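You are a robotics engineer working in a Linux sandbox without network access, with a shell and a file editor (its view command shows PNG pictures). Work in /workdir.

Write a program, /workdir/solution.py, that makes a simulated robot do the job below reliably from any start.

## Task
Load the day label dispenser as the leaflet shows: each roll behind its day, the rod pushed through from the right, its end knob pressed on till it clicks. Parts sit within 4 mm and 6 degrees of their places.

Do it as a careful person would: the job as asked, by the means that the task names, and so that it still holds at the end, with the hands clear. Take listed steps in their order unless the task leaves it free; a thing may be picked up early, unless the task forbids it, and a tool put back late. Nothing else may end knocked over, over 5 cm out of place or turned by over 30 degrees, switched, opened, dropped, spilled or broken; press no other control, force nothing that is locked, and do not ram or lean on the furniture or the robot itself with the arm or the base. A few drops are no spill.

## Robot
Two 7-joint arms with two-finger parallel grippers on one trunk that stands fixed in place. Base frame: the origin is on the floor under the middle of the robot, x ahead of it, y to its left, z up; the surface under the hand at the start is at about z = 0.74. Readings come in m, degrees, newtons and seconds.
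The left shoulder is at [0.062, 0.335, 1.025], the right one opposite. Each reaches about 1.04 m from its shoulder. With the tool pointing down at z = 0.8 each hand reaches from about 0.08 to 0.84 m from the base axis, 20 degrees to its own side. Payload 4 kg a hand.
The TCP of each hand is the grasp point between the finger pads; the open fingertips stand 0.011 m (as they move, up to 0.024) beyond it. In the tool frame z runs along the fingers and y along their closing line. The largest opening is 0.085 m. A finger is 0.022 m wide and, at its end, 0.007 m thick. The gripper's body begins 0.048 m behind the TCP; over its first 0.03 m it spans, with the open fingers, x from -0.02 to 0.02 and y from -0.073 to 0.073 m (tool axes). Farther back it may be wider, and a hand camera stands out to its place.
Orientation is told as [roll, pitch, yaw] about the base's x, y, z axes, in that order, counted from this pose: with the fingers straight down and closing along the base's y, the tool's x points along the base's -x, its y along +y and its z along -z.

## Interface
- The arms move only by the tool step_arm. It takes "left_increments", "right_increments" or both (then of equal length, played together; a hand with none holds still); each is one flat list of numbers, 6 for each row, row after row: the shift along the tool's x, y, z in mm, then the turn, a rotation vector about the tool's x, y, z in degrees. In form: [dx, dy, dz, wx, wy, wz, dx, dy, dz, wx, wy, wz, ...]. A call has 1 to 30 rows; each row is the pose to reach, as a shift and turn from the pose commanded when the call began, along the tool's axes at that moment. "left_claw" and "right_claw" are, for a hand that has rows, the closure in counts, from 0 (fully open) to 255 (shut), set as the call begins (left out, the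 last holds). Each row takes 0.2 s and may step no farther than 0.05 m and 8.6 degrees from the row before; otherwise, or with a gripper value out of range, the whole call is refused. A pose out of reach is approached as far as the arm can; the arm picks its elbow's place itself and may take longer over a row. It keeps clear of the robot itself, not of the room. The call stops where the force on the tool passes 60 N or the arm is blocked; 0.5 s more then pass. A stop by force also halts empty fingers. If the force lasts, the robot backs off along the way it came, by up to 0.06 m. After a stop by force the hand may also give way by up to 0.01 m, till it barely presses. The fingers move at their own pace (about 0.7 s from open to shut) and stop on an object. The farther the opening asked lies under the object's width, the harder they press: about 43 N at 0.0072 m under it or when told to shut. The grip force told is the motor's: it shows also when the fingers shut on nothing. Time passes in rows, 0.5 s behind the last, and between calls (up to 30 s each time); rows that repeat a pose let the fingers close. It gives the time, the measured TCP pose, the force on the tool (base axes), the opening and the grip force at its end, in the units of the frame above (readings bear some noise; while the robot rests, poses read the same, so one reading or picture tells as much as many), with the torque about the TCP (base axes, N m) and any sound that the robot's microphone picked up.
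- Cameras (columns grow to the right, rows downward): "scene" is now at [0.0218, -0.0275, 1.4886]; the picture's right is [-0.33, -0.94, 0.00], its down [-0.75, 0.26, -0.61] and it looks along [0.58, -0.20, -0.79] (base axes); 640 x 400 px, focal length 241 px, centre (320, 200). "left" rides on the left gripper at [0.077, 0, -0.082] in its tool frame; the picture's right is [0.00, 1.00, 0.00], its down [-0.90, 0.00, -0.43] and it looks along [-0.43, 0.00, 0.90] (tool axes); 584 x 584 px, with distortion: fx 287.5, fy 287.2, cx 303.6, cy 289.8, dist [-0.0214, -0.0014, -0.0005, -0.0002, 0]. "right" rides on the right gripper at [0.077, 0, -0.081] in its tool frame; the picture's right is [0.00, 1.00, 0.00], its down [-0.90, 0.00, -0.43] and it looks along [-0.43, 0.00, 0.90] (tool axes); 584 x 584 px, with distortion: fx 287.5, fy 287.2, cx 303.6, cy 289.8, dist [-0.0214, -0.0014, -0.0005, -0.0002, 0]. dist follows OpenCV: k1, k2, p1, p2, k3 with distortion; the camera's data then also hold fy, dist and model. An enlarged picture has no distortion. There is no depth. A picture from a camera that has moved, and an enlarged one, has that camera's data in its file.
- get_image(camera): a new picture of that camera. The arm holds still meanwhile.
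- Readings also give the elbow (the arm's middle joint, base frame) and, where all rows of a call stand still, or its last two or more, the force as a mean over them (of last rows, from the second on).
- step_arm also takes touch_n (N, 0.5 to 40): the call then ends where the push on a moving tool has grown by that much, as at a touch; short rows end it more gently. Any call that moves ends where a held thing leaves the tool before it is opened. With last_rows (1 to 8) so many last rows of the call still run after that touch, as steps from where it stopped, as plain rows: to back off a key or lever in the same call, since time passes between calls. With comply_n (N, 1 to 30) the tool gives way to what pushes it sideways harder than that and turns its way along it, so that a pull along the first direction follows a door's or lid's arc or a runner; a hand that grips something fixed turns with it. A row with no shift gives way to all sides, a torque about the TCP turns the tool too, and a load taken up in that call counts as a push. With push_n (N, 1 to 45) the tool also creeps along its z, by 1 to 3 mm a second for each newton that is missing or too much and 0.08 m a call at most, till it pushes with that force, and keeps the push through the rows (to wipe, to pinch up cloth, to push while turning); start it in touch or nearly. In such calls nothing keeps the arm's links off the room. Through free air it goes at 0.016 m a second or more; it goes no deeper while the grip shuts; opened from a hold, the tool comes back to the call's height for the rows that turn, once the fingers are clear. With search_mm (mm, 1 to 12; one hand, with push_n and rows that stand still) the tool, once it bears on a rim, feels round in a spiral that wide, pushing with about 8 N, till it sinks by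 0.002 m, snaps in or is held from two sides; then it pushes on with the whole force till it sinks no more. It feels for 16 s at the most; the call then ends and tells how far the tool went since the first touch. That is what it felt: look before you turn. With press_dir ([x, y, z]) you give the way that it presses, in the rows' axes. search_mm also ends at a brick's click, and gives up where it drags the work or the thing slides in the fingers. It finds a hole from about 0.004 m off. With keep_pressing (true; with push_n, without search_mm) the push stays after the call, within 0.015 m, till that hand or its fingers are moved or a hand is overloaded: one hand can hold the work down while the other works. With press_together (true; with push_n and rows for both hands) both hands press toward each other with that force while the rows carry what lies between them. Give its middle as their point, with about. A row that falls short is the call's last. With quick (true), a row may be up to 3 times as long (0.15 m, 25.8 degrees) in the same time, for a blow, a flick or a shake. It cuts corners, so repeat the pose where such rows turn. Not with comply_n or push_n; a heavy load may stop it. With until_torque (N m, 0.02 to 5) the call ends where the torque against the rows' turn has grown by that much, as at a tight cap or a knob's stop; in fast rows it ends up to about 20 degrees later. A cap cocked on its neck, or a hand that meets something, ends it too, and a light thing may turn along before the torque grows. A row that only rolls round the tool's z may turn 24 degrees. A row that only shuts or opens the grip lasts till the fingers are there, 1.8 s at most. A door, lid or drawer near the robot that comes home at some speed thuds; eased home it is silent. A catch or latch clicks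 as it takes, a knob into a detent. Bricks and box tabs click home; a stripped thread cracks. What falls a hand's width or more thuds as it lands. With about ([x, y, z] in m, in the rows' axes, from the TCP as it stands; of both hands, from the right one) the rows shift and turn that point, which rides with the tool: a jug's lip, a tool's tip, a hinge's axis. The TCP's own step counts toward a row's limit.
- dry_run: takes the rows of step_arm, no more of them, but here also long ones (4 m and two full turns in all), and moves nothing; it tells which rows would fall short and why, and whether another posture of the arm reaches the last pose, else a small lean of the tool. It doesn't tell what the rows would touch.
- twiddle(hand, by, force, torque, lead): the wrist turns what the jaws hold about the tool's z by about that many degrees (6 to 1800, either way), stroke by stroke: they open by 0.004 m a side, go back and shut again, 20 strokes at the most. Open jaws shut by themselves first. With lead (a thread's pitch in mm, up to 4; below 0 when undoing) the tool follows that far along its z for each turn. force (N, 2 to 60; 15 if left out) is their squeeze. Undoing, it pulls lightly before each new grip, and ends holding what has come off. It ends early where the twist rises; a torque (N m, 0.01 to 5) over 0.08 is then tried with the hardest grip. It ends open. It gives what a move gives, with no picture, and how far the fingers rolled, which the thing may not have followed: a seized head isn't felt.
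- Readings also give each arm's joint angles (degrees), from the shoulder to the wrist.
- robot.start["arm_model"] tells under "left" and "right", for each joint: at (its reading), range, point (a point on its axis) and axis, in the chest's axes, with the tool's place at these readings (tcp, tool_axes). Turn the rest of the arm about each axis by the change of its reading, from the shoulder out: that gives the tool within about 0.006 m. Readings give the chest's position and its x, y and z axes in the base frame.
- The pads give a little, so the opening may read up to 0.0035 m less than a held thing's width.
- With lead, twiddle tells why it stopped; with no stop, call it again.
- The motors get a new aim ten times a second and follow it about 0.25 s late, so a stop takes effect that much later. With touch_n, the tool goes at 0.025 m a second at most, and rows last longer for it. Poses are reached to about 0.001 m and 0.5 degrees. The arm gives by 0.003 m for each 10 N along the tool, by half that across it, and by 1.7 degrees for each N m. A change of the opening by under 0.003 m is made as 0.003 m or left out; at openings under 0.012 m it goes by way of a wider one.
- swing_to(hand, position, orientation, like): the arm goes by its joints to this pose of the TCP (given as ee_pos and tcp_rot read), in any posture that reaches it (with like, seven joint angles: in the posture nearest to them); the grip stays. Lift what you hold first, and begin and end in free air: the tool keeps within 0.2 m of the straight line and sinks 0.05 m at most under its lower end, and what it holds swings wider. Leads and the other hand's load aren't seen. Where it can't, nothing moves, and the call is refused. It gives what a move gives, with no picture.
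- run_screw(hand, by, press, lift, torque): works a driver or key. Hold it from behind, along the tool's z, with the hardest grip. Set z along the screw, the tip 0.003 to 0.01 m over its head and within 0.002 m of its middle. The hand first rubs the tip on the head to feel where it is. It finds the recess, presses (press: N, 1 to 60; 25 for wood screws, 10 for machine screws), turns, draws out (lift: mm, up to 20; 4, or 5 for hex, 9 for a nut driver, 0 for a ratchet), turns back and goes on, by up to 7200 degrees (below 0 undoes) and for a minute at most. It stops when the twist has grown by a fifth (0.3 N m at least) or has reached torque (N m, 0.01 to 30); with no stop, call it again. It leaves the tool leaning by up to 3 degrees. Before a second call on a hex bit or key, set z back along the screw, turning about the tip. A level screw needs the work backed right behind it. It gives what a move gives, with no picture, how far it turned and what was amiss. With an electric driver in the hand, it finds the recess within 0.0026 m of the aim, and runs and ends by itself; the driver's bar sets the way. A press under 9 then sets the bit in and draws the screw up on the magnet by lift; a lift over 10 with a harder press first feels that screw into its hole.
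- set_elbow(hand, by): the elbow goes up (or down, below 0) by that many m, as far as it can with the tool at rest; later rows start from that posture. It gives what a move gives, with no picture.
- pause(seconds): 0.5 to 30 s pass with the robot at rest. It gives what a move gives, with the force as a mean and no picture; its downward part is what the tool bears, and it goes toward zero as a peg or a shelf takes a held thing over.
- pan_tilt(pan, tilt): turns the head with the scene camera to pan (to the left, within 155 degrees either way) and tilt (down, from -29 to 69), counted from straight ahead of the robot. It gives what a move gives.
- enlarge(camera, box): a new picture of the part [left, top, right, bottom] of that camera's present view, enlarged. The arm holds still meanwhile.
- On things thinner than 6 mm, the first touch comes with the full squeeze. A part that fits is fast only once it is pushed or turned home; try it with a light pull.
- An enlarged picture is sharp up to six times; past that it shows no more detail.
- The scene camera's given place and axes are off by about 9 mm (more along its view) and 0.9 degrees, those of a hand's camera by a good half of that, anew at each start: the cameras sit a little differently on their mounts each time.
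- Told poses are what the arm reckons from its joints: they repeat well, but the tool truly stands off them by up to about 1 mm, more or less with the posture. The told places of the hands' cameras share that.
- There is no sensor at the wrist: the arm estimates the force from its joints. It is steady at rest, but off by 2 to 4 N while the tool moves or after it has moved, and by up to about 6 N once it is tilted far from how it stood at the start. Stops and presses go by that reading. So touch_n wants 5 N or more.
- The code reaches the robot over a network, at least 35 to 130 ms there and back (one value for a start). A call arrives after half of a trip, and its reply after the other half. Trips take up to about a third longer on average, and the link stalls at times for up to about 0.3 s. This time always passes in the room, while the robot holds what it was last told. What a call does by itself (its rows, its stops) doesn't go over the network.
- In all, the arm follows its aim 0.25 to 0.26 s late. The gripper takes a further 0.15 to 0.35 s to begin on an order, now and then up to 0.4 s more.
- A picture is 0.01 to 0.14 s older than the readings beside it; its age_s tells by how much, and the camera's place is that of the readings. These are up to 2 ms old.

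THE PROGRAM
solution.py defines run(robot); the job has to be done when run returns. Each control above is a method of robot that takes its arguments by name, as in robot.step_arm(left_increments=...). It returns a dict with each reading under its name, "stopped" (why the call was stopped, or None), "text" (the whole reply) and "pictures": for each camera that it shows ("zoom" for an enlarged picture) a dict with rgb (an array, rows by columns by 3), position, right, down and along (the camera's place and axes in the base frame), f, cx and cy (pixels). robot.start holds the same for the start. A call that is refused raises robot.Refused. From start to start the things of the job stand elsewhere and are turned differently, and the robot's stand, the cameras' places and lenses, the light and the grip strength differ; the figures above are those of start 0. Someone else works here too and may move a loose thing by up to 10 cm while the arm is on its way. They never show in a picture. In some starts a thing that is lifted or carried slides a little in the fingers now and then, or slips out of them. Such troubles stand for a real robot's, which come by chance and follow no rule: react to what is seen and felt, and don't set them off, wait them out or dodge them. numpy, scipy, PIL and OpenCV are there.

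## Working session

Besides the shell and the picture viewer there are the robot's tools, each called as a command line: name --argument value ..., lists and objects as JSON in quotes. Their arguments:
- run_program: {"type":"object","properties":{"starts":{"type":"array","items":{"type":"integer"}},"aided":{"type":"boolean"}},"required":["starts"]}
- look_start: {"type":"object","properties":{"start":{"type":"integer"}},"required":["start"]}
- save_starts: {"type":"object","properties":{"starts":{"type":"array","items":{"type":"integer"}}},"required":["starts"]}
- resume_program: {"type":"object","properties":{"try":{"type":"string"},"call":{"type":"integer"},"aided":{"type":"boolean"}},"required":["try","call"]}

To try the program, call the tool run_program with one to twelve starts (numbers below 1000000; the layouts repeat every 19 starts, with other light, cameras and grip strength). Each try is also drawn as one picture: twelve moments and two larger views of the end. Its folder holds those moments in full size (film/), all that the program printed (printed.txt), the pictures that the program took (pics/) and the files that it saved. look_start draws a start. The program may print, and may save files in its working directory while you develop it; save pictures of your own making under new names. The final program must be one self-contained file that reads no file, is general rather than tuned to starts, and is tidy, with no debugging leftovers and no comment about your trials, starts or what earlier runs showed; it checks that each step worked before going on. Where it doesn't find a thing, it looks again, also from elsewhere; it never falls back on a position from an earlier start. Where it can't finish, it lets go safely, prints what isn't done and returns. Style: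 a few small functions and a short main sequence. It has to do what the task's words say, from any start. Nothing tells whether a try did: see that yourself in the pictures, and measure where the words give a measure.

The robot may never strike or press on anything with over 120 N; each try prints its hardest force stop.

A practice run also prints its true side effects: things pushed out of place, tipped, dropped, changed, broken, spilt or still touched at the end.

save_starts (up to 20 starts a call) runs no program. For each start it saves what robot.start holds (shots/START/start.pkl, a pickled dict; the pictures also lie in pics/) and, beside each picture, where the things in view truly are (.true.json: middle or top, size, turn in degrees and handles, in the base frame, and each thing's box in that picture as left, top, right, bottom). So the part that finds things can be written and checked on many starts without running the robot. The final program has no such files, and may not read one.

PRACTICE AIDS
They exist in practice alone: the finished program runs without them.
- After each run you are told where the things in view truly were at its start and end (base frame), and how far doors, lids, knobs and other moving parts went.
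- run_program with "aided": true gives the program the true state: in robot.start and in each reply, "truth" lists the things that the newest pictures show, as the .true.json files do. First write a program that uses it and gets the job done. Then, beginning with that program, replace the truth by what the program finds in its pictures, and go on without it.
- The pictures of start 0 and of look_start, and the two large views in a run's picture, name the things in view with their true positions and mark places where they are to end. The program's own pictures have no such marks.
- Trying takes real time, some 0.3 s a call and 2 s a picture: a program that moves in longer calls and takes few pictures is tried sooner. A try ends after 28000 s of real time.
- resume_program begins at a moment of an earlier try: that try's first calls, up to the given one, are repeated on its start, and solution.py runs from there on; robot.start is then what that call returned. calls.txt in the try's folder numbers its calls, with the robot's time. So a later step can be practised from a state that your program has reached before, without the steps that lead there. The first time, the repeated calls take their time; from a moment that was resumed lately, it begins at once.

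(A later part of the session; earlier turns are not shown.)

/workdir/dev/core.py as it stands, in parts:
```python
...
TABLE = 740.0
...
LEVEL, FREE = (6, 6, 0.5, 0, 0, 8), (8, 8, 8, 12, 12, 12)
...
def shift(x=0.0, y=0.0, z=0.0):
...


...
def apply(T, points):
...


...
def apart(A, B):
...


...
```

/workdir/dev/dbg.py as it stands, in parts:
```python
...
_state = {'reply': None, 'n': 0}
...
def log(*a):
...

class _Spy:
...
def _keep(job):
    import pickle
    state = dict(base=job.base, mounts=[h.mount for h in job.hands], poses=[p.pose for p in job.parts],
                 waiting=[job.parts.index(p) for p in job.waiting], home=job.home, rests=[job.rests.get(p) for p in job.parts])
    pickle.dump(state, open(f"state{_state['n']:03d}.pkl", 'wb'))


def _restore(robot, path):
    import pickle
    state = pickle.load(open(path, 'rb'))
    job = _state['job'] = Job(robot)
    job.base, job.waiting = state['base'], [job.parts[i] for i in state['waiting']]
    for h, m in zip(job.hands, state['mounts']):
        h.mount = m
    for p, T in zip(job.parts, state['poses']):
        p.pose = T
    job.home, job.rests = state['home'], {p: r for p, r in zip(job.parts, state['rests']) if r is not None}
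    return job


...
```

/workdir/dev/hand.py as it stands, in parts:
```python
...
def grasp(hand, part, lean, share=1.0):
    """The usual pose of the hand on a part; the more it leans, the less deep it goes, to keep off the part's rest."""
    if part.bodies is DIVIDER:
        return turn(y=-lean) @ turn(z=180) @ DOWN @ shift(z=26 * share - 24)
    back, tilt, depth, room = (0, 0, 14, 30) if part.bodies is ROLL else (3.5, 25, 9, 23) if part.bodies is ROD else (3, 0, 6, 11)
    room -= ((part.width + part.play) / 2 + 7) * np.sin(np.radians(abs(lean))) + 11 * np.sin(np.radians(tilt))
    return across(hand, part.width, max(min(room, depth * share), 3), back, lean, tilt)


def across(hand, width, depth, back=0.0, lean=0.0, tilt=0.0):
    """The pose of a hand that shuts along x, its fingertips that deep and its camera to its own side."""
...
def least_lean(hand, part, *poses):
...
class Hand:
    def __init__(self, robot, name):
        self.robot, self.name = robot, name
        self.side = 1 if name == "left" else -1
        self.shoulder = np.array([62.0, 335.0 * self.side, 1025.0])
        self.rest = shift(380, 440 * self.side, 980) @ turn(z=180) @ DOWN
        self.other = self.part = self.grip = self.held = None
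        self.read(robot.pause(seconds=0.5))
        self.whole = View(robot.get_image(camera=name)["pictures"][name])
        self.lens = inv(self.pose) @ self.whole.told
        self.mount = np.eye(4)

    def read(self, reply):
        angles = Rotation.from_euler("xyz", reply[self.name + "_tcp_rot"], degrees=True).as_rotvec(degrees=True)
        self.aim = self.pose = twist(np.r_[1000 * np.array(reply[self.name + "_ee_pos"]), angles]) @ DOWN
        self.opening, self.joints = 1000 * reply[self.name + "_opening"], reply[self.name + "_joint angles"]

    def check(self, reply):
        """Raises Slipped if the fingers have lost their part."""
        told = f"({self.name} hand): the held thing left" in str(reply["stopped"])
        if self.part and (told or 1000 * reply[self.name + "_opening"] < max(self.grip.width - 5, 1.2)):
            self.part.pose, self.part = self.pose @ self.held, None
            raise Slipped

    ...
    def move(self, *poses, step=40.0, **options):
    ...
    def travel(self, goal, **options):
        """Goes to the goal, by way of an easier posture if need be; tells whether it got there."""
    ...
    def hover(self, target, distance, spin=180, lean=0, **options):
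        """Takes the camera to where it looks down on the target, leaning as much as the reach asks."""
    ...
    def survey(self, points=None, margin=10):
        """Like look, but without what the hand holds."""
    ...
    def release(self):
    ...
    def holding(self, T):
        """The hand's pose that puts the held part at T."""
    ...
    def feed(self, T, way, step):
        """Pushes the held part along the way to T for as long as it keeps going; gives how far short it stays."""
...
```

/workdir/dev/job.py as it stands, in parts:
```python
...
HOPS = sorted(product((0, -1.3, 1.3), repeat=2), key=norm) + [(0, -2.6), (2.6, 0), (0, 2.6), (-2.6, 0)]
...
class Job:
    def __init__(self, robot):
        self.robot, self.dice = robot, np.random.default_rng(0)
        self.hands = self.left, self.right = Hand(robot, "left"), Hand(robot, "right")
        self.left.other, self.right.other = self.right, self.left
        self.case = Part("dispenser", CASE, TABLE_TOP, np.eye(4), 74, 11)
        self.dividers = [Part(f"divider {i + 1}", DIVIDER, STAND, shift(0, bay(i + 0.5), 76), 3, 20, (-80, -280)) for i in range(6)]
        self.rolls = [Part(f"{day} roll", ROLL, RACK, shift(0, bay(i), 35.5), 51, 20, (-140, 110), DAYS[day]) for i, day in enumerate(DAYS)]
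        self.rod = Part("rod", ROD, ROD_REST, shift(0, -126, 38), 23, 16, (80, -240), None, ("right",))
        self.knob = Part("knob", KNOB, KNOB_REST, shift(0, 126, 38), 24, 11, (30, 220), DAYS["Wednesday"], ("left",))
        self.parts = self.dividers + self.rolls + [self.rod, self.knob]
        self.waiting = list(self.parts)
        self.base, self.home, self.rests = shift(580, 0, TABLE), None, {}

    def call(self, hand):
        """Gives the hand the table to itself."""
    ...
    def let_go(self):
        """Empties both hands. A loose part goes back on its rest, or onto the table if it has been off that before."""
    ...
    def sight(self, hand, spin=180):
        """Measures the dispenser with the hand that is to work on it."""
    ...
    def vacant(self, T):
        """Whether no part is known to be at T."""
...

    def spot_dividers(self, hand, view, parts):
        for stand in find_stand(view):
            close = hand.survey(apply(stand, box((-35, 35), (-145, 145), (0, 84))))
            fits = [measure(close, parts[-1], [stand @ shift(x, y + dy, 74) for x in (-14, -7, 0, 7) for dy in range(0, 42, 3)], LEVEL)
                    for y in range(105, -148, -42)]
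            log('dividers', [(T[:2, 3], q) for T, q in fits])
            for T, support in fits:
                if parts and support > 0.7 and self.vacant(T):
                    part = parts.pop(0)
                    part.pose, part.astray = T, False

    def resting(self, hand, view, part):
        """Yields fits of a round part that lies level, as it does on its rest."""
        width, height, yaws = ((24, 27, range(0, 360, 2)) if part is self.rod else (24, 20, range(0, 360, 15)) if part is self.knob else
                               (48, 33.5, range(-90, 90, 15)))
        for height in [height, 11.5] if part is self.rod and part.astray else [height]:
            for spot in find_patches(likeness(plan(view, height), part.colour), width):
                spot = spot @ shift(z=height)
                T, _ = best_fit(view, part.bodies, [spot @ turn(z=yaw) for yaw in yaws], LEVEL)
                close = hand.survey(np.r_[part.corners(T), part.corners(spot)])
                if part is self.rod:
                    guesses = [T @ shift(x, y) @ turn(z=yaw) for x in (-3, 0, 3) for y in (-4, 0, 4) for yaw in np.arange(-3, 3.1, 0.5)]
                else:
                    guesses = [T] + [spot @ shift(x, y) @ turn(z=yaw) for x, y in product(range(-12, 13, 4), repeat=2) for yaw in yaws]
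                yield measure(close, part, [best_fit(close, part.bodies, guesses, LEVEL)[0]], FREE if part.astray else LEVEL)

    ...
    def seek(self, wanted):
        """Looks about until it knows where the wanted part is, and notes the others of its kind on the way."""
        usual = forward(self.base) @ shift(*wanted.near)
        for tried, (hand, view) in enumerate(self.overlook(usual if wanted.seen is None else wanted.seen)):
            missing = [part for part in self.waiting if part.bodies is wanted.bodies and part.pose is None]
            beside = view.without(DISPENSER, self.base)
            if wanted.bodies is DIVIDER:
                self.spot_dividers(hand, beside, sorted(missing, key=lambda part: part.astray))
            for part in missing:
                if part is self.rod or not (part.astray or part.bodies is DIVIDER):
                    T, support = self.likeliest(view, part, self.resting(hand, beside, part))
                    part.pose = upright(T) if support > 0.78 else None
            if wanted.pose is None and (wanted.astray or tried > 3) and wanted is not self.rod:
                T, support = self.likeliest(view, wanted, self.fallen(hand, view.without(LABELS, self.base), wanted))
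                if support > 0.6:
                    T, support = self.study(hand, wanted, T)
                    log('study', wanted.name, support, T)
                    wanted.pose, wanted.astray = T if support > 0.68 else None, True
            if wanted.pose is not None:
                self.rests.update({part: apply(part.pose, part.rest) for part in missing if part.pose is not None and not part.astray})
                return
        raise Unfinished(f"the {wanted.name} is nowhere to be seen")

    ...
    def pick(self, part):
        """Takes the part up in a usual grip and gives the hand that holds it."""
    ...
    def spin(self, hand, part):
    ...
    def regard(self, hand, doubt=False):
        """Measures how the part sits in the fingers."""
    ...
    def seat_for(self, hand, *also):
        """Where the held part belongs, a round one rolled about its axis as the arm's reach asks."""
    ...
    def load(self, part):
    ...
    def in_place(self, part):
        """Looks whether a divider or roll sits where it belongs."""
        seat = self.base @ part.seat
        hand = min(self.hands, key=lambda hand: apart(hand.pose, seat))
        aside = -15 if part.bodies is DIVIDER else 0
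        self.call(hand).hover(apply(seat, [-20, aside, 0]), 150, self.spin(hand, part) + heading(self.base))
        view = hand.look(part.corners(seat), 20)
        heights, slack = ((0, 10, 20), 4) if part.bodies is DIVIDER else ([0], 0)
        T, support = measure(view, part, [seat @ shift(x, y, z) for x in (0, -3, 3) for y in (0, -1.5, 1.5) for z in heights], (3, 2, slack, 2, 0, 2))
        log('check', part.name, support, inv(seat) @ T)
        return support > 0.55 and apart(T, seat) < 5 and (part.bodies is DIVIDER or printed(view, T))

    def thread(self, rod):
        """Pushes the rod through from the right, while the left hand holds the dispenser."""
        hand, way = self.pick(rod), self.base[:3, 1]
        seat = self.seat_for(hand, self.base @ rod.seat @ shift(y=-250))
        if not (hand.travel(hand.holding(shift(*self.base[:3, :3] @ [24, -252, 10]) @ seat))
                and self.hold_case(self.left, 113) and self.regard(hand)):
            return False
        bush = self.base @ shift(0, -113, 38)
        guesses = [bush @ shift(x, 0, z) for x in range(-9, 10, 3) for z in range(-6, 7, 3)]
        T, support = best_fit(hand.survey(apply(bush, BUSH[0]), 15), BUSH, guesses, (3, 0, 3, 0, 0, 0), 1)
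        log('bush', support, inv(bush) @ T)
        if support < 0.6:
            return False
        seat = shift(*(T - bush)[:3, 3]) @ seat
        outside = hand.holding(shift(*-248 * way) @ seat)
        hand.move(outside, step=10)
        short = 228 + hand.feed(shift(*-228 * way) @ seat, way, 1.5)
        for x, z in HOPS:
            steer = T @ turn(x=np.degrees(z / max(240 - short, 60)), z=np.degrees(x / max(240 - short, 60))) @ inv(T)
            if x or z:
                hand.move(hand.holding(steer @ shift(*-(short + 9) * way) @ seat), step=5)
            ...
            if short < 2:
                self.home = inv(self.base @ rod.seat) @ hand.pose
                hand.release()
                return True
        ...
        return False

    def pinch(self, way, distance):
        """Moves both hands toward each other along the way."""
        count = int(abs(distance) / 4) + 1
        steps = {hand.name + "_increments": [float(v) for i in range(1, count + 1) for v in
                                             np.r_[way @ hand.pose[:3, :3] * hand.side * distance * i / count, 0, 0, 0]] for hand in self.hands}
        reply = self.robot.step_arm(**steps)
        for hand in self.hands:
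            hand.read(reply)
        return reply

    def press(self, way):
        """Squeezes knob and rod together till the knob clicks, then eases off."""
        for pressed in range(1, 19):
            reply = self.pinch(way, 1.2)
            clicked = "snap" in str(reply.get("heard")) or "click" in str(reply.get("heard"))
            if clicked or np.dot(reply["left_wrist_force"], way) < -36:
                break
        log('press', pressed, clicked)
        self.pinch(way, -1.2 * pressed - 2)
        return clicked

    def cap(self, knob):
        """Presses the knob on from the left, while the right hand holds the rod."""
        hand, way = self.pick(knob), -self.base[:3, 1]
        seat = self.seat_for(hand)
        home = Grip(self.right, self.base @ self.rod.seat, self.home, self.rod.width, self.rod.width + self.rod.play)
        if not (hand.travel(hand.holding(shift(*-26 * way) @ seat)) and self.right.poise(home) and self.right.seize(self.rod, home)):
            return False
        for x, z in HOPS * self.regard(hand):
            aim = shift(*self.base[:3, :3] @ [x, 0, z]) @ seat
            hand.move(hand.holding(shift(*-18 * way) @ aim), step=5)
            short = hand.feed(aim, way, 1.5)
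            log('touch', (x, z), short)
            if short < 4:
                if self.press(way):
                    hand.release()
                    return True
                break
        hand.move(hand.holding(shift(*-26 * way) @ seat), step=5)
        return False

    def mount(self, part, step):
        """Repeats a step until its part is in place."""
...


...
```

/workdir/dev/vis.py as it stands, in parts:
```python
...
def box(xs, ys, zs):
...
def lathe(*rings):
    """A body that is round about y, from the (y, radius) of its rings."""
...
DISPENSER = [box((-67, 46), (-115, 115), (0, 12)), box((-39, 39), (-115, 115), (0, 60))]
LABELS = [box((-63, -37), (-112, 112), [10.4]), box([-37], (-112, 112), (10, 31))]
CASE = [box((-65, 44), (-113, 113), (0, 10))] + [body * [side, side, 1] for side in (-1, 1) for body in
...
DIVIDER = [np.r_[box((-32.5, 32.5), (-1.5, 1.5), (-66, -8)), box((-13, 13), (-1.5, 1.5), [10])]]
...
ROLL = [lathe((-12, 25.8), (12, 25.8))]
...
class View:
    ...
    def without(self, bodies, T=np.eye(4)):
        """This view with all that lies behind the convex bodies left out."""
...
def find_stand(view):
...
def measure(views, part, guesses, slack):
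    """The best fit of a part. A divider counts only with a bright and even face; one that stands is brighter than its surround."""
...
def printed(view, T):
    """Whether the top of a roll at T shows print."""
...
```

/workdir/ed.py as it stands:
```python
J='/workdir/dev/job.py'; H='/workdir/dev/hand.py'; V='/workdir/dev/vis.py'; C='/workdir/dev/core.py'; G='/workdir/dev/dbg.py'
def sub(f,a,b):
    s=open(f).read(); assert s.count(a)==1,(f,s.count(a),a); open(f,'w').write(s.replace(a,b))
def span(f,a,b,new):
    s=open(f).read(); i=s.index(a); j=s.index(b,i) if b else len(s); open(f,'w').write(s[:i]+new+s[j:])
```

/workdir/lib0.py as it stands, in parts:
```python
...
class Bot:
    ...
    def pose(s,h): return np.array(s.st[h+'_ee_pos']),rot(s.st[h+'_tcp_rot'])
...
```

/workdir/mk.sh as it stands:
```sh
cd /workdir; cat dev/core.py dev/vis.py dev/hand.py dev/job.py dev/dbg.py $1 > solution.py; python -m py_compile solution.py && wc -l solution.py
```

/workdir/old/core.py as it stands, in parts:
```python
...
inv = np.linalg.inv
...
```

View /tmp/a.png

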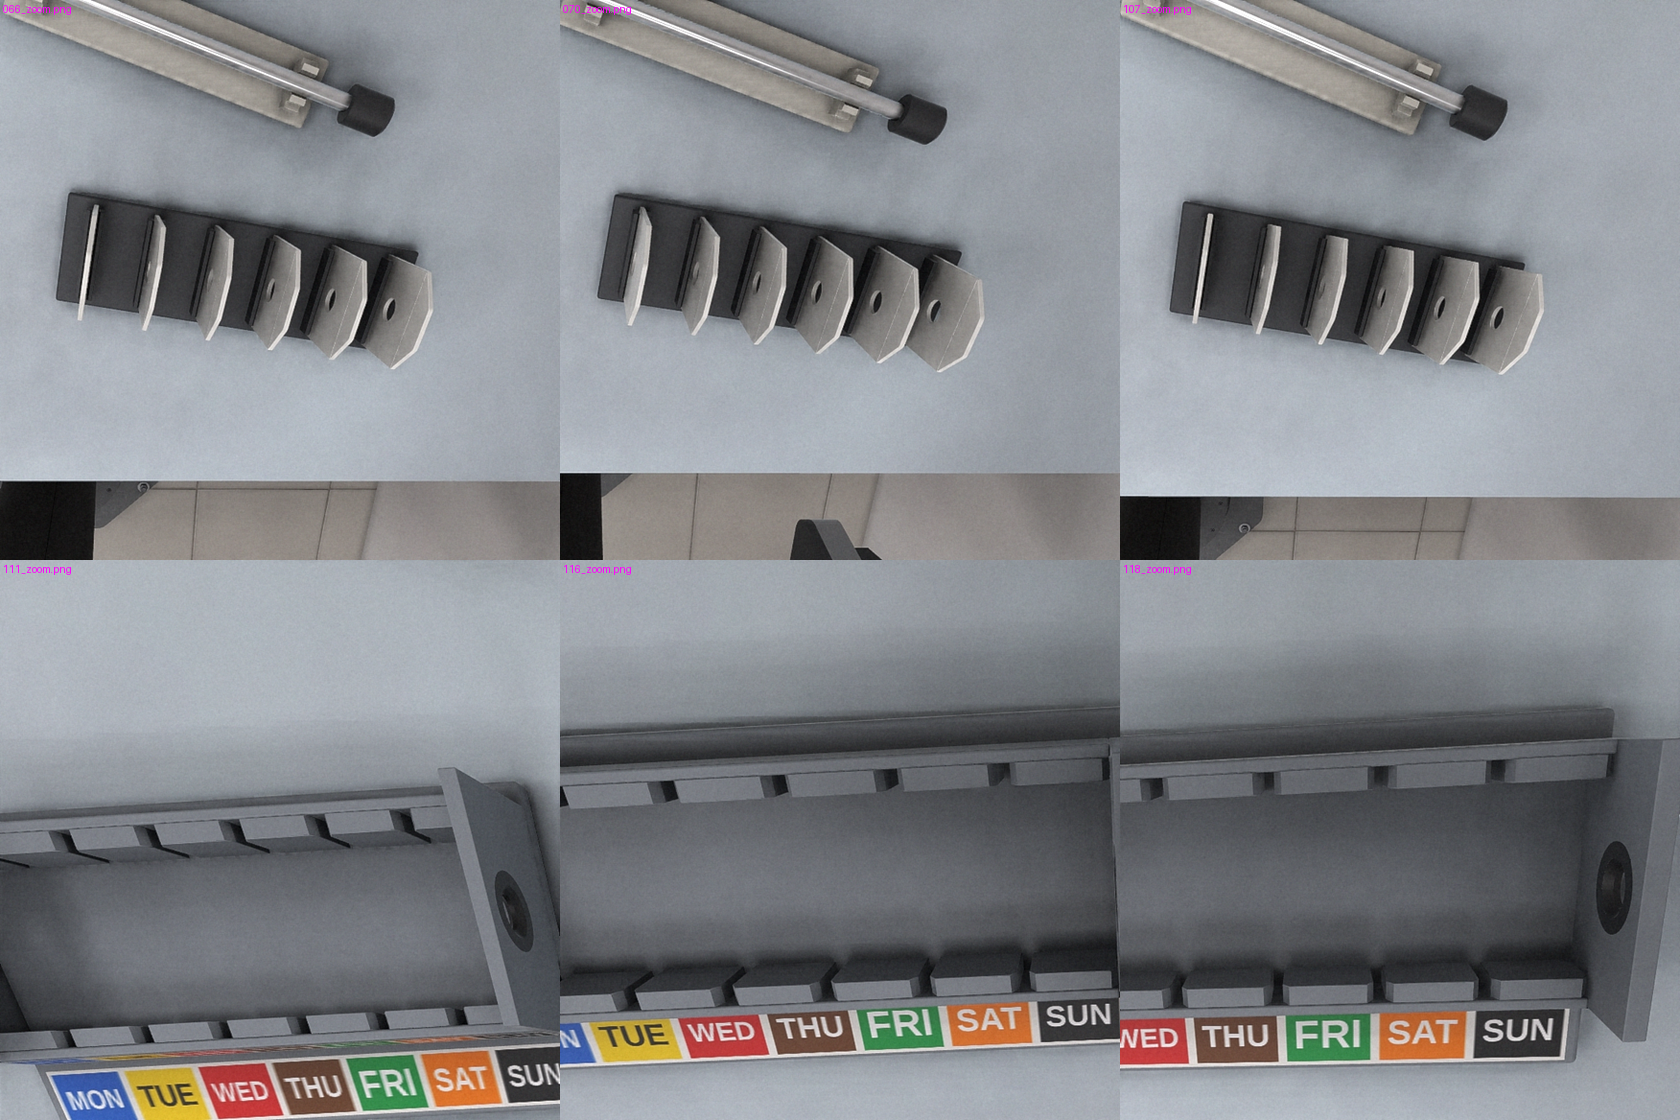

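```bash
cd /workdir; cat > /tmp/e.py <<'EOF'
from ed import *
sub(H,"(3, 0, 6, 11)","(3, 8, 6, 11)")
sub(H,"        self.other = self.part = self.grip = self.held = None\n","        self.other = self.part = self.grip = self.held = None\n        self.heard = \"\"\n")
sub(H,"""reply[self.name + "_joint angles"]
""","""reply[self.name + "_joint angles"]
        self.force = np.array(reply[self.name + "_wrist_force"])
        self.heard += str(reply.get("heard"))
""")
sub(J,"self.base, self.home, self.rests = shift(580, 0, TABLE), None, {}","self.base, self.rests = shift(580, 0, TABLE), {}")
sub(J,"""                self.home = inv(self.base @ rod.seat) @ hand.pose
""","""                hand.move(shift(*10 * way) @ hand.pose, step=2, touch_n=6)
                log('home', inv(seat) @ hand.pose @ hand.held)
""")
span(J,"    def pinch(self","    def mount(self",'''    def pinch(self, way, distance):
        """Moves both hands toward each other along the way."""
        reply = self.robot.step_arm(**{hand.name + "_increments": [*map(float, way @ hand.pose[:3, :3] * hand.side * distance), 0, 0, 0]
                                       for hand in self.hands})
        for hand in self.hands:
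            hand.read(reply)

    def press(self, way):
        """Squeezes knob and rod together till the knob clicks, then eases off."""
        hand, steps = self.left, 0
        while steps < 25 and -hand.force @ way < 40 and not hand.clicked():
            self.pinch(way, 1.5)
            steps += 1
        log('press', steps, hand.force @ way, hand.clicked())
        while steps and -hand.force @ way > 3:
            self.pinch(way, -1.5)
            steps -= 1
        log('eased', steps, hand.force @ way)

    def cap(self, knob):
        """Presses the knob on from the left, while the shut right hand backs the rod."""
        hand, way = self.pick(knob), -self.base[:3, 1]
        seat, head = self.seat_for(hand), self.base @ self.rod.seat
        behind = head @ across(self.right, 0, 5, 25, least_lean(self.right, self.rod, head), 25)
        if not (hand.travel(hand.holding(shift(*-30 * way) @ seat)) and self.right.travel(shift(*25 * way) @ behind, width=0)):
            return False
        self.right.move(behind, step=3, touch_n=7)
        log('behind', inv(behind) @ self.right.pose)
        hand.heard = ""
        for x, z in HOPS * self.regard(hand):
            aim = shift(*self.base[:3, :3] @ [x, 0, z]) @ seat
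            hand.move(hand.holding(shift(*-20 * way) @ aim), step=5)
            short = hand.feed(aim, way, 1.5)
            log('touch', (x, z), short)
            if short < 8:
                self.press(way)
                break
        self.right.move(shift(*15 * way) @ behind, step=5)
        if hand.clicked():
            hand.release()
            return True
        hand.move(hand.holding(shift(*-30 * way) @ seat), step=5)
        return False

''')
sub(H,"    def check(self, reply):",'''    def clicked(self):
        return "snap" in self.heard or "click" in self.heard

    def check(self, reply):''')
sub(G,"home=job.home, ","")
sub(G,"job.home, job.rests = state['home'], {","job.rests = {")
sub(V,"LABELS = [box((-63, -37), (-112, 112), [10.4]), box([-37], (-112, 112), (10, 31))]",
 "MARKINGS = [box((-63, -37), (-112, 112), [10.4]), box([-37], (-112, 112), (10, 31))]\nMARKINGS += [lathe((y - 3, 14), (y + 3, 14)) + [0, 0, 38] for y in (-110, 110)]")
sub(J,"view.without(LABELS, self.base)","view.without(MARKINGS, self.base)")
EOF
python /tmp/e.py; cat > dev/t.py <<'EOF'


def _watch(r):
    job = _state.get('job')
    if job and r.get('truth') and 'left_ee_pos' in r:
        ps = []
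        for h in job.hands:
            p = copy(h); p.read(r); ps.append(np.r_[apply(inv(job.base), p.pose[:3, 3]), p.opening, (np.array(r[h.name + '_wrist_force']) @ job.base[:3, :3])[1]])
        out = [apply(inv(job.base), 1000 * np.array(t['centre'])) for t in r['truth'] if t['name'] in ('dispenser rod', 'end knob', 'label dispenser')]
        log('w', ps, out)


def run(robot):
    job = _restore(_Spy(robot), STATE)
    job.thread(job.rod)
    job.let_go()
    job.rod.pose = job.base @ job.rod.seat
    job.waiting.remove(job.rod)
    log('cap', job.cap(job.knob))
    job.let_go()
    job.sight(job.left, 270)
    job.in_place(job.knob)
STATE = '/workdir/runs/030_start11/state332.pkl'
EOF
sh mk.sh dev/t.py
```

```text
1414 solution.py
```

resume_program --try "030_start11" --call 332 --aided true

```text
start 11: the program ran to its end; ended at 626 s after 67 calls; force stops 0; side effects: none; picture: runs/033_start11/film.png
truly, at the start (base frame, m): label dispenser middle [0.592, 0.182, 0.768], turned -100.0 degrees; roll divider middle [0.561, -0.079, 0.786], turned -116.0 degrees; roll divider middle [0.542, -0.117, 0.786], turned -116.0 degrees; roll divider middle [0.524, -0.154, 0.786], turned -116.0 degrees; roll divider middle [0.505, -0.192, 0.786], turned -116.0 degrees; roll divider middle [0.487, -0.23, 0.786], turned -116.0 degrees; roll divider middle [0.468, -0.268, 0.786], turned -116.0 degrees; monday label roll middle [0.428, 0.215, 0.773], turned 0.0 degrees; tuesday label roll middle [0.425, 0.047, 0.773], turned 0.0 degrees; wednesday label roll middle [0.431, 0.383, 0.773], turned 0.0 degrees; thursday label roll middle [0.426, 0.103, 0.773], turned 0.0 degrees; friday label roll middle [0.43, 0.327, 0.773], turned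 0.0 degrees; saturday label roll middle [0.427, 0.159, 0.773], turned 0.0 degrees; sunday label roll middle [0.429, 0.271, 0.773], turned 0.0 degrees; dispenser rod middle [0.694, -0.127, 0.767], turned -170.0 degrees; end knob middle [0.685, 0.414, 0.76], turned 3.0 degrees
truly, at the end (base frame, m): label dispenser middle [0.593, 0.186, 0.768], turned -100.0 degrees; roll divider middle [0.615, 0.26, 0.788], turned -100.0 degrees; roll divider middle [0.61, 0.23, 0.788], turned -100.0 degrees; roll divider middle [0.605, 0.199, 0.788], turned -100.0 degrees; roll divider middle [0.6, 0.169, 0.788], turned -100.0 degrees; roll divider middle [0.594, 0.138, 0.788], turned -100.0 degrees; roll divider middle [0.589, 0.108, 0.788], turned -100.0 degrees; monday label roll middle [0.617, 0.275, 0.776], turned -10.0 degrees; tuesday label roll middle [0.612, 0.245, 0.776], turned 170.0 degrees; wednesday label roll middle [0.607, 0.215, 0.776], turned -11.0 degrees; thursday label roll middle [0.599, 0.183, 0.776], turned -10.0 degrees; friday label roll middle [0.599, 0.153, 0.776], turned 170.0 degrees; saturday label roll middle [0.593, 0.123, 0.776], turned 172.0 degrees; sunday label roll middle [0.588, 0.091, 0.776], turned 169.0 degrees; dispenser rod middle [0.601, 0.176, 0.777], turned 170.0 degrees; end knob middle [0.624, 0.308, 0.777], turned -10.0 degrees
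```

```bash
cd /workdir; awk '$1>=23' runs/033_start11/log.txt | cut -c1-170
```

```text
23 w [[-0.18 114.9 33.3 74.2 2.6] [-0.32 -243.6 50.4 22.7 1.02]] [[-9.1 3.0 28.4] [0.31 -113.1 39.4] [41.4 245.5 20.4]]
24 w [[-0.29 115.5 33.3 74.2 3.6] [0.50 -135.9 49.9 22.7 1.23]] [[-9.3 4.0 28.4] [0.52 -5.4 38.4] [41.4 245.5 20.4]]
24 rod [0 0] -0.23
25 w [[-0.31 115.6 33.4 74.2 0.43] [0.66 -132.3 49.6 22.7 0.82]] [[-9.3 4.0 28.4] [0.81 -1.33 38.4] [41.4 245.5 20.4]]
25 home [0.02 3.9 -0.64 -0.02 0.00 -0.08]
26 w [[-0.50 115.5 33.2 74.2 1.36] [0.56 -132.3 50.3 31.7 1.41]] [[-9.4 5.0 28.4] [-0.17 -1.5 37.4] [41.4 245.5 20.4]]
27 w [[-0.42 115.7 33.1 74.2 -0.44] [-0.11 -153.7 90.0 31.7 1.04]] [[-9.4 5.0 28.4] [-0.17 -1.5 37.4] [41.4 245.5 20.4]]
28 w [[-0.11 115.6 33.5 82.1 -2.2] [0.03 -153.4 89.7 31.7 1.05]] [[-9.4 5.0 28.4] [-0.17 -1.5 37.4] [41.4 245.5 20.4]]
29 w [[-0.23 115.7 78.5 82.1 -1.9] [0.03 -153.4 89.8 31.7 1.05]] [[-9.4 5.0 28.4] [-0.17 -1.5 37.4] [41.4 245.5 20.4]]
29 choose knob False [left 24 14.7] [683.5 415.3 759.8 0.00 0.00 3.3]
30 w [[-0.21 115.6 78.1 82.1 -2.2] [-109.6 -649.2 240.1 31.7 1.19]] [[-9.4 5.0 28.4] [-0.17 -1.5 37.4] [41.4 245.5 20.4]]
31 w [[-51.0 -43.4 148.3 82.1 -0.82] [-109.5 -649.0 240.0 31.7 0.81]] [[-9.4 5.0 28.4] [-0.17 -1.5 37.4] [41.4 245.5 20.4]]
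32 sight left 1.00 [602.3 184.9 740.5 0.00 0.00 -9.9]
33 w [[37.3 253.5 85.9 34.9 -1.34] [-111.4 -653.9 239.2 31.7 0.78]] [[-9.3 -0.47 27.5] [-0.07 -7.0 36.5] [42.3 239.9 19.5]]
34 hover knob left 24 14.7 0.94 [683.2 415.3 759.7 0.00 0.00 3.1] [-0.22 -0.02 -0.09 0.00 0.00 -0.16]
35 w [[38.3 250.7 71.0 34.9 -1.18] [-111.6 -654.0 239.2 31.7 0.64]] [[-9.3 -0.47 27.5] [-0.07 -7.0 36.5] [42.3 239.9 19.5]]
36 w [[38.9 245.6 36.5 34.9 0.73] [-111.6 -654.0 239.2 31.7 0.64]] [[-9.3 -0.47 27.5] [-0.07 -7.0 36.5] [42.3 239.9 19.5]]
36 reach knob [-0.45 -0.37 0.52 -0.00 0.10 -0.00]
37 w [[39.0 245.7 36.7 23.8 -0.30] [-111.6 -654.0 239.2 31.7 0.74]] [[-9.3 -0.47 27.5] [-0.07 -7.0 36.5] [40.3 239.6 19.5]]
37 grip 23.8
38 w [[38.8 245.9 57.1 23.8 -2.5] [-111.6 -654.0 239.2 31.7 0.84]] [[-9.3 -0.47 27.5] [-0.07 -7.0 36.5] [40.3 239.6 39.5]]
39 w [[0.38 161.1 56.0 23.8 -1.8] [-111.7 -654.1 239.2 31.7 0.62]] [[-9.3 -0.47 27.5] [-0.07 -7.0 36.5] [0.31 154.5 38.5]]
40 w [[-0.17 160.8 55.5 23.8 0.48] [0.40 -183.2 55.5 0.00 1.50]] [[-9.3 -0.47 27.5] [-0.07 -7.0 36.5] [0.31 154.5 38.5]]
41 w [[-0.17 160.8 55.5 23.8 0.41] [-0.04 -160.2 55.1 0.00 -1.9]] [[-9.3 -0.47 27.5] [-0.07 -7.0 36.5] [0.31 154.5 38.5]]
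41 behind [1.13 0.04 -0.23 0.08 0.10 -0.05]
42 held knob 0.99 23.8 [-1.47 -0.08 0.30 -0.07 -0.01 0.23]
43 w [[1.16 151.4 55.4 23.8 0.41] [-0.06 -160.1 55.1 0.00 -2.8]] [[-9.3 -0.47 27.5] [-0.07 -7.0 36.5] [1.04 144.4 38.5]]
44 w [[1.21 133.5 55.4 23.8 3.9] [-0.17 -160.7 55.0 0.00 -3.9]] [[-9.3 -0.47 27.5] [0.11 -8.0 37.5] [0.99 127.2 37.5]]
45 w [[1.05 133.3 55.7 23.8 4.2] [-0.13 -160.9 55.0 0.00 -4.1]] [[-9.3 -0.47 27.5] [0.11 -8.0 37.5] [0.99 127.2 38.5]]
45 touch [0 0] 2.2
46 w [[1.15 133.3 55.6 23.8 6.2] [-0.05 -160.7 55.0 0.00 -6.2]] [[-9.3 -0.47 27.5] [0.11 -8.0 37.5] [0.99 127.2 38.5]]
47 w [[1.13 133.4 55.5 23.8 7.2] [0.11 -160.5 55.1 0.00 -7.6]] [[-9.3 -0.47 27.5] [0.11 -8.0 37.5] [0.99 127.2 38.5]]
48 w [[1.13 133.4 55.7 23.8 9.0] [0.17 -160.3 55.1 0.00 -10.9]] [[-9.3 -0.47 27.5] [1.09 -7.8 37.5] [0.99 127.2 38.5]]
49 w [[1.11 133.5 55.6 23.8 10.5] [0.22 -160.0 55.3 0.00 -12.4]] [[-9.3 -0.47 27.5] [1.09 -7.8 37.5] [0.99 127.2 38.5]]
50 w [[1.10 133.6 55.7 23.8 12.4] [0.19 -159.8 55.3 0.00 -13.6]] [[-9.3 -0.47 27.5] [0.92 -6.8 37.5] [0.99 127.2 38.5]]
51 w [[1.06 133.8 55.7 23.8 13.7] [0.23 -159.5 55.4 0.00 -16.4]] [[-9.3 -0.47 27.5] [0.92 -6.8 37.5] [0.82 128.2 38.5]]
52 SOUND heard: snap
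52 w [[0.49 133.0 55.8 23.8 15.1] [0.55 -159.5 55.4 0.00 -18.8]] [[-9.3 -0.47 27.5] [0.92 -6.8 37.5] [0.01 127.0 38.5]]
52 press 7 -15.1 True
53 w [[0.69 133.0 55.7 23.8 13.8] [0.55 -159.5 55.4 0.00 -17.0]] [[-9.3 -0.47 27.5] [0.92 -6.8 37.5] [0.99 127.2 38.5]]
54 w [[0.79 133.0 55.6 23.8 12.8] [0.56 -159.6 55.3 0.00 -13.9]] [[-9.3 -0.47 27.5] [0.92 -6.8 37.5] [0.99 127.2 38.5]]
55 w [[0.89 133.0 55.5 23.8 10.7] [0.58 -159.7 55.3 0.00 -12.8]] [[-9.3 -0.47 27.5] [0.92 -6.8 37.5] [0.99 127.2 37.5]]
56 w [[0.77 133.1 55.6 23.8 8.6] [0.50 -159.8 55.2 0.00 -9.1]] [[-9.3 -0.47 27.5] [0.92 -6.8 37.5] [0.99 127.2 38.5]]
57 w [[0.67 133.1 55.7 23.8 6.5] [0.52 -159.9 55.2 0.00 -7.7]] [[-9.3 -0.47 27.5] [0.92 -6.8 37.5] [0.99 127.2 38.5]]
58 w [[0.98 133.1 54.9 23.8 4.3] [0.34 -160.1 55.0 0.00 -5.0]] [[-9.3 -0.47 27.5] [0.92 -6.8 37.5] [0.99 127.2 37.5]]
59 w [[1.00 133.0 54.9 23.8 2.2] [0.37 -160.3 55.0 0.00 -3.3]] [[-9.3 -0.47 27.5] [0.92 -6.8 37.5] [0.99 127.2 37.5]]
59 eased 0 -2.2
60 w [[0.98 131.3 54.8 23.8 1.8] [-0.40 -172.8 55.9 0.00 1.6]] [[-9.3 -0.47 27.5] [0.28 -9.0 37.5] [1.33 125.2 37.5]]
61 w [[1.47 129.7 55.3 32.8 -1.12] [-0.56 -173.0 55.4 0.00 0.90]] [[-9.3 -0.47 27.5] [0.28 -9.0 36.5] [0.35 125.0 36.5]]
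62 w [[1.38 137.2 99.4 32.8 -0.78] [-0.48 -172.9 55.5 0.00 0.89]] [[-9.3 -0.47 27.5] [0.28 -9.0 36.5] [0.35 125.0 36.5]]
62 cap True
63 w [[-51.4 -43.6 147.6 32.8 -1.03] [-0.56 -173.0 55.4 0.00 0.43]] [[-9.3 -0.47 27.5] [0.28 -9.0 36.5] [0.35 125.0 36.5]]
64 sight left 1.00 [602.4 184.9 740.4 0.00 0.00 -9.8]
65 w [[-51.4 -43.8 147.6 32.8 -0.68] [-112.2 -654.5 238.7 0.00 2.1]] [[-9.5 -0.57 27.6] [0.12 -9.1 36.6] [0.26 124.9 36.6]]
66 w [[-19.5 72.5 124.3 32.8 -1.22] [-111.9 -653.9 238.6 0.00 1.7]] [[-9.5 -0.57 27.6] [0.12 -9.1 36.6] [0.26 124.9 36.6]]
67 check knob 1.00 [-0.15 -0.30 0.00 -1.27 -0.00 -0.01]
```

```bash
cd /workdir; ls start0 start0/pics shots | head -40; python - <<'EOF'
import json,glob
f=sorted(glob.glob('shots/0/pics/*.true.json')+glob.glob('shots/0/*.true.json'))
print(f)
d=json.load(open(f[-1]))
print(type(d)); 
for t in (d if isinstance(d,list) else d.get('things',d)):
    if 'disp' in str(t.get('name')) or 'knob' in str(t.get('name')): print(t)
EOF
python -c "
from PIL import Image
im=Image.open('/workdir/start0/pics/000_scene.png'); print(im.size)"
```

```text
shots:
0
1
10
11
12
13
14
15
16
17
18
2
3
4
5
6
7
8
9

start0:
pics

start0/pics:
000_left.json
000_left.png
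000_right.json
000_right.png
000_scene.json
000_scene.png
['shots/0/pics/000_left.true.json', 'shots/0/pics/000_right.true.json', 'shots/0/pics/000_scene.true.json']
<class 'dict'>
{'name': 'label dispenser', 'centre': [0.562, -0.042, 0.768], 'size': [0.226, 0.109, 0.056], 'yaw': -94.0, 'tilt': 0, 'foot_top_z': [0.74, 0.796], 'box': [238, 190, 307, 234]}
{'name': 'dispenser rod', 'centre': [0.719, -0.187, 0.767], 'size': [0.023, 0.023, 0.266], 'yaw': -172.0, 'tilt': 90, 'foot_top_z': [0.755, 0.779], 'box': [268, 159, 328, 184]}
{'name': 'end knob', 'centre': [0.676, 0.178, 0.76], 'size': [0.024, 0.024, 0.026], 'yaw': -26.0, 'tilt': 90, 'foot_top_z': [0.746, 0.773], 'box': [203, 201, 213, 208]}
(640, 400)
```

View /workdir/start0/pics/000_left.png

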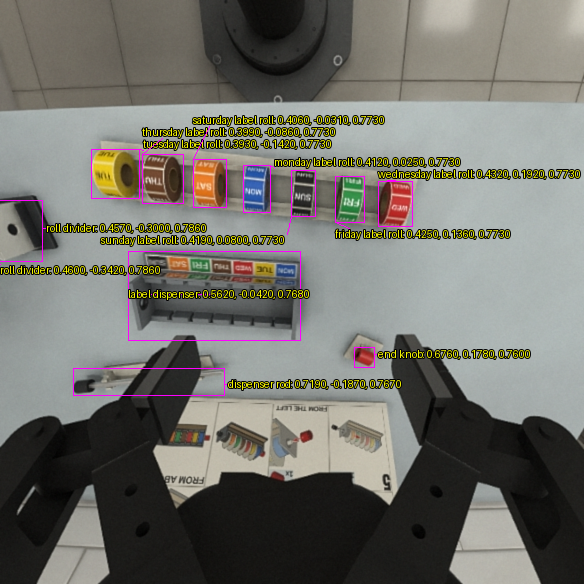

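```bash
cd /workdir; cat > /tmp/e.py <<'EOF'
from ed import *
span(J,"        self.right.move(shift(*15 * way) @ behind, step=5)\n","    def mount(self",'''        if hand.clicked():
            hand.release()
        else:
            hand.move(hand.holding(shift(*-30 * way) @ seat), step=5)
        self.right.move(shift(*15 * way) @ behind, step=5)
        self.sight(self.call(hand), self.spin(hand, knob))
        return hand.clicked() and self.in_place(knob)

''')
span(J,"    def spot_dividers(self","    def resting(self",'''    def spot_dividers(self, hand, view, parts):
        """Looks into the stand; for dividers that have never left it, also from above either end."""
        for stand, along in product(find_stand(view), (0, -80, 80)):
            if along:
                if all(part.astray for part in parts):
                    return
                hand.hover(apply(stand, [0, along, 0]), 400)
            close = hand.survey(apply(stand, box((-35, 35), (-145, 145), (0, 84))))
            fits = [measure(close, parts[-1], [stand @ shift(x, y + dy, 74) for x in (-14, -7, 0, 7) for dy in range(0, 42, 3)], LEVEL)
                    for y in range(105, -148, -42)]
            log('dividers', [(T[:2, 3], q) for T, q in fits])
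            for T, support in fits:
                if parts and support > 0.7 and self.vacant(T):
                    part = parts.pop(0)
                    part.pose, part.astray = T, False

''')
sub(J,"""        \"\"\"Looks whether a divider or roll sits where it belongs.\"\"\"""","""        \"\"\"Looks whether a part sits where it belongs.\"\"\"""")
sub(J,"(part.bodies is DIVIDER or printed(view, T))","(part.bodies is not ROLL or printed(view, T))")
sub(J,"""        hand = min(self.hands, key=lambda hand: apart(hand.pose, seat))
""","""        hand = min(self.hands, key=lambda hand: apart(hand.pose, seat))
""")
EOF
python /tmp/e.py; sh mk.sh
```

```text
1397 solution.py
```

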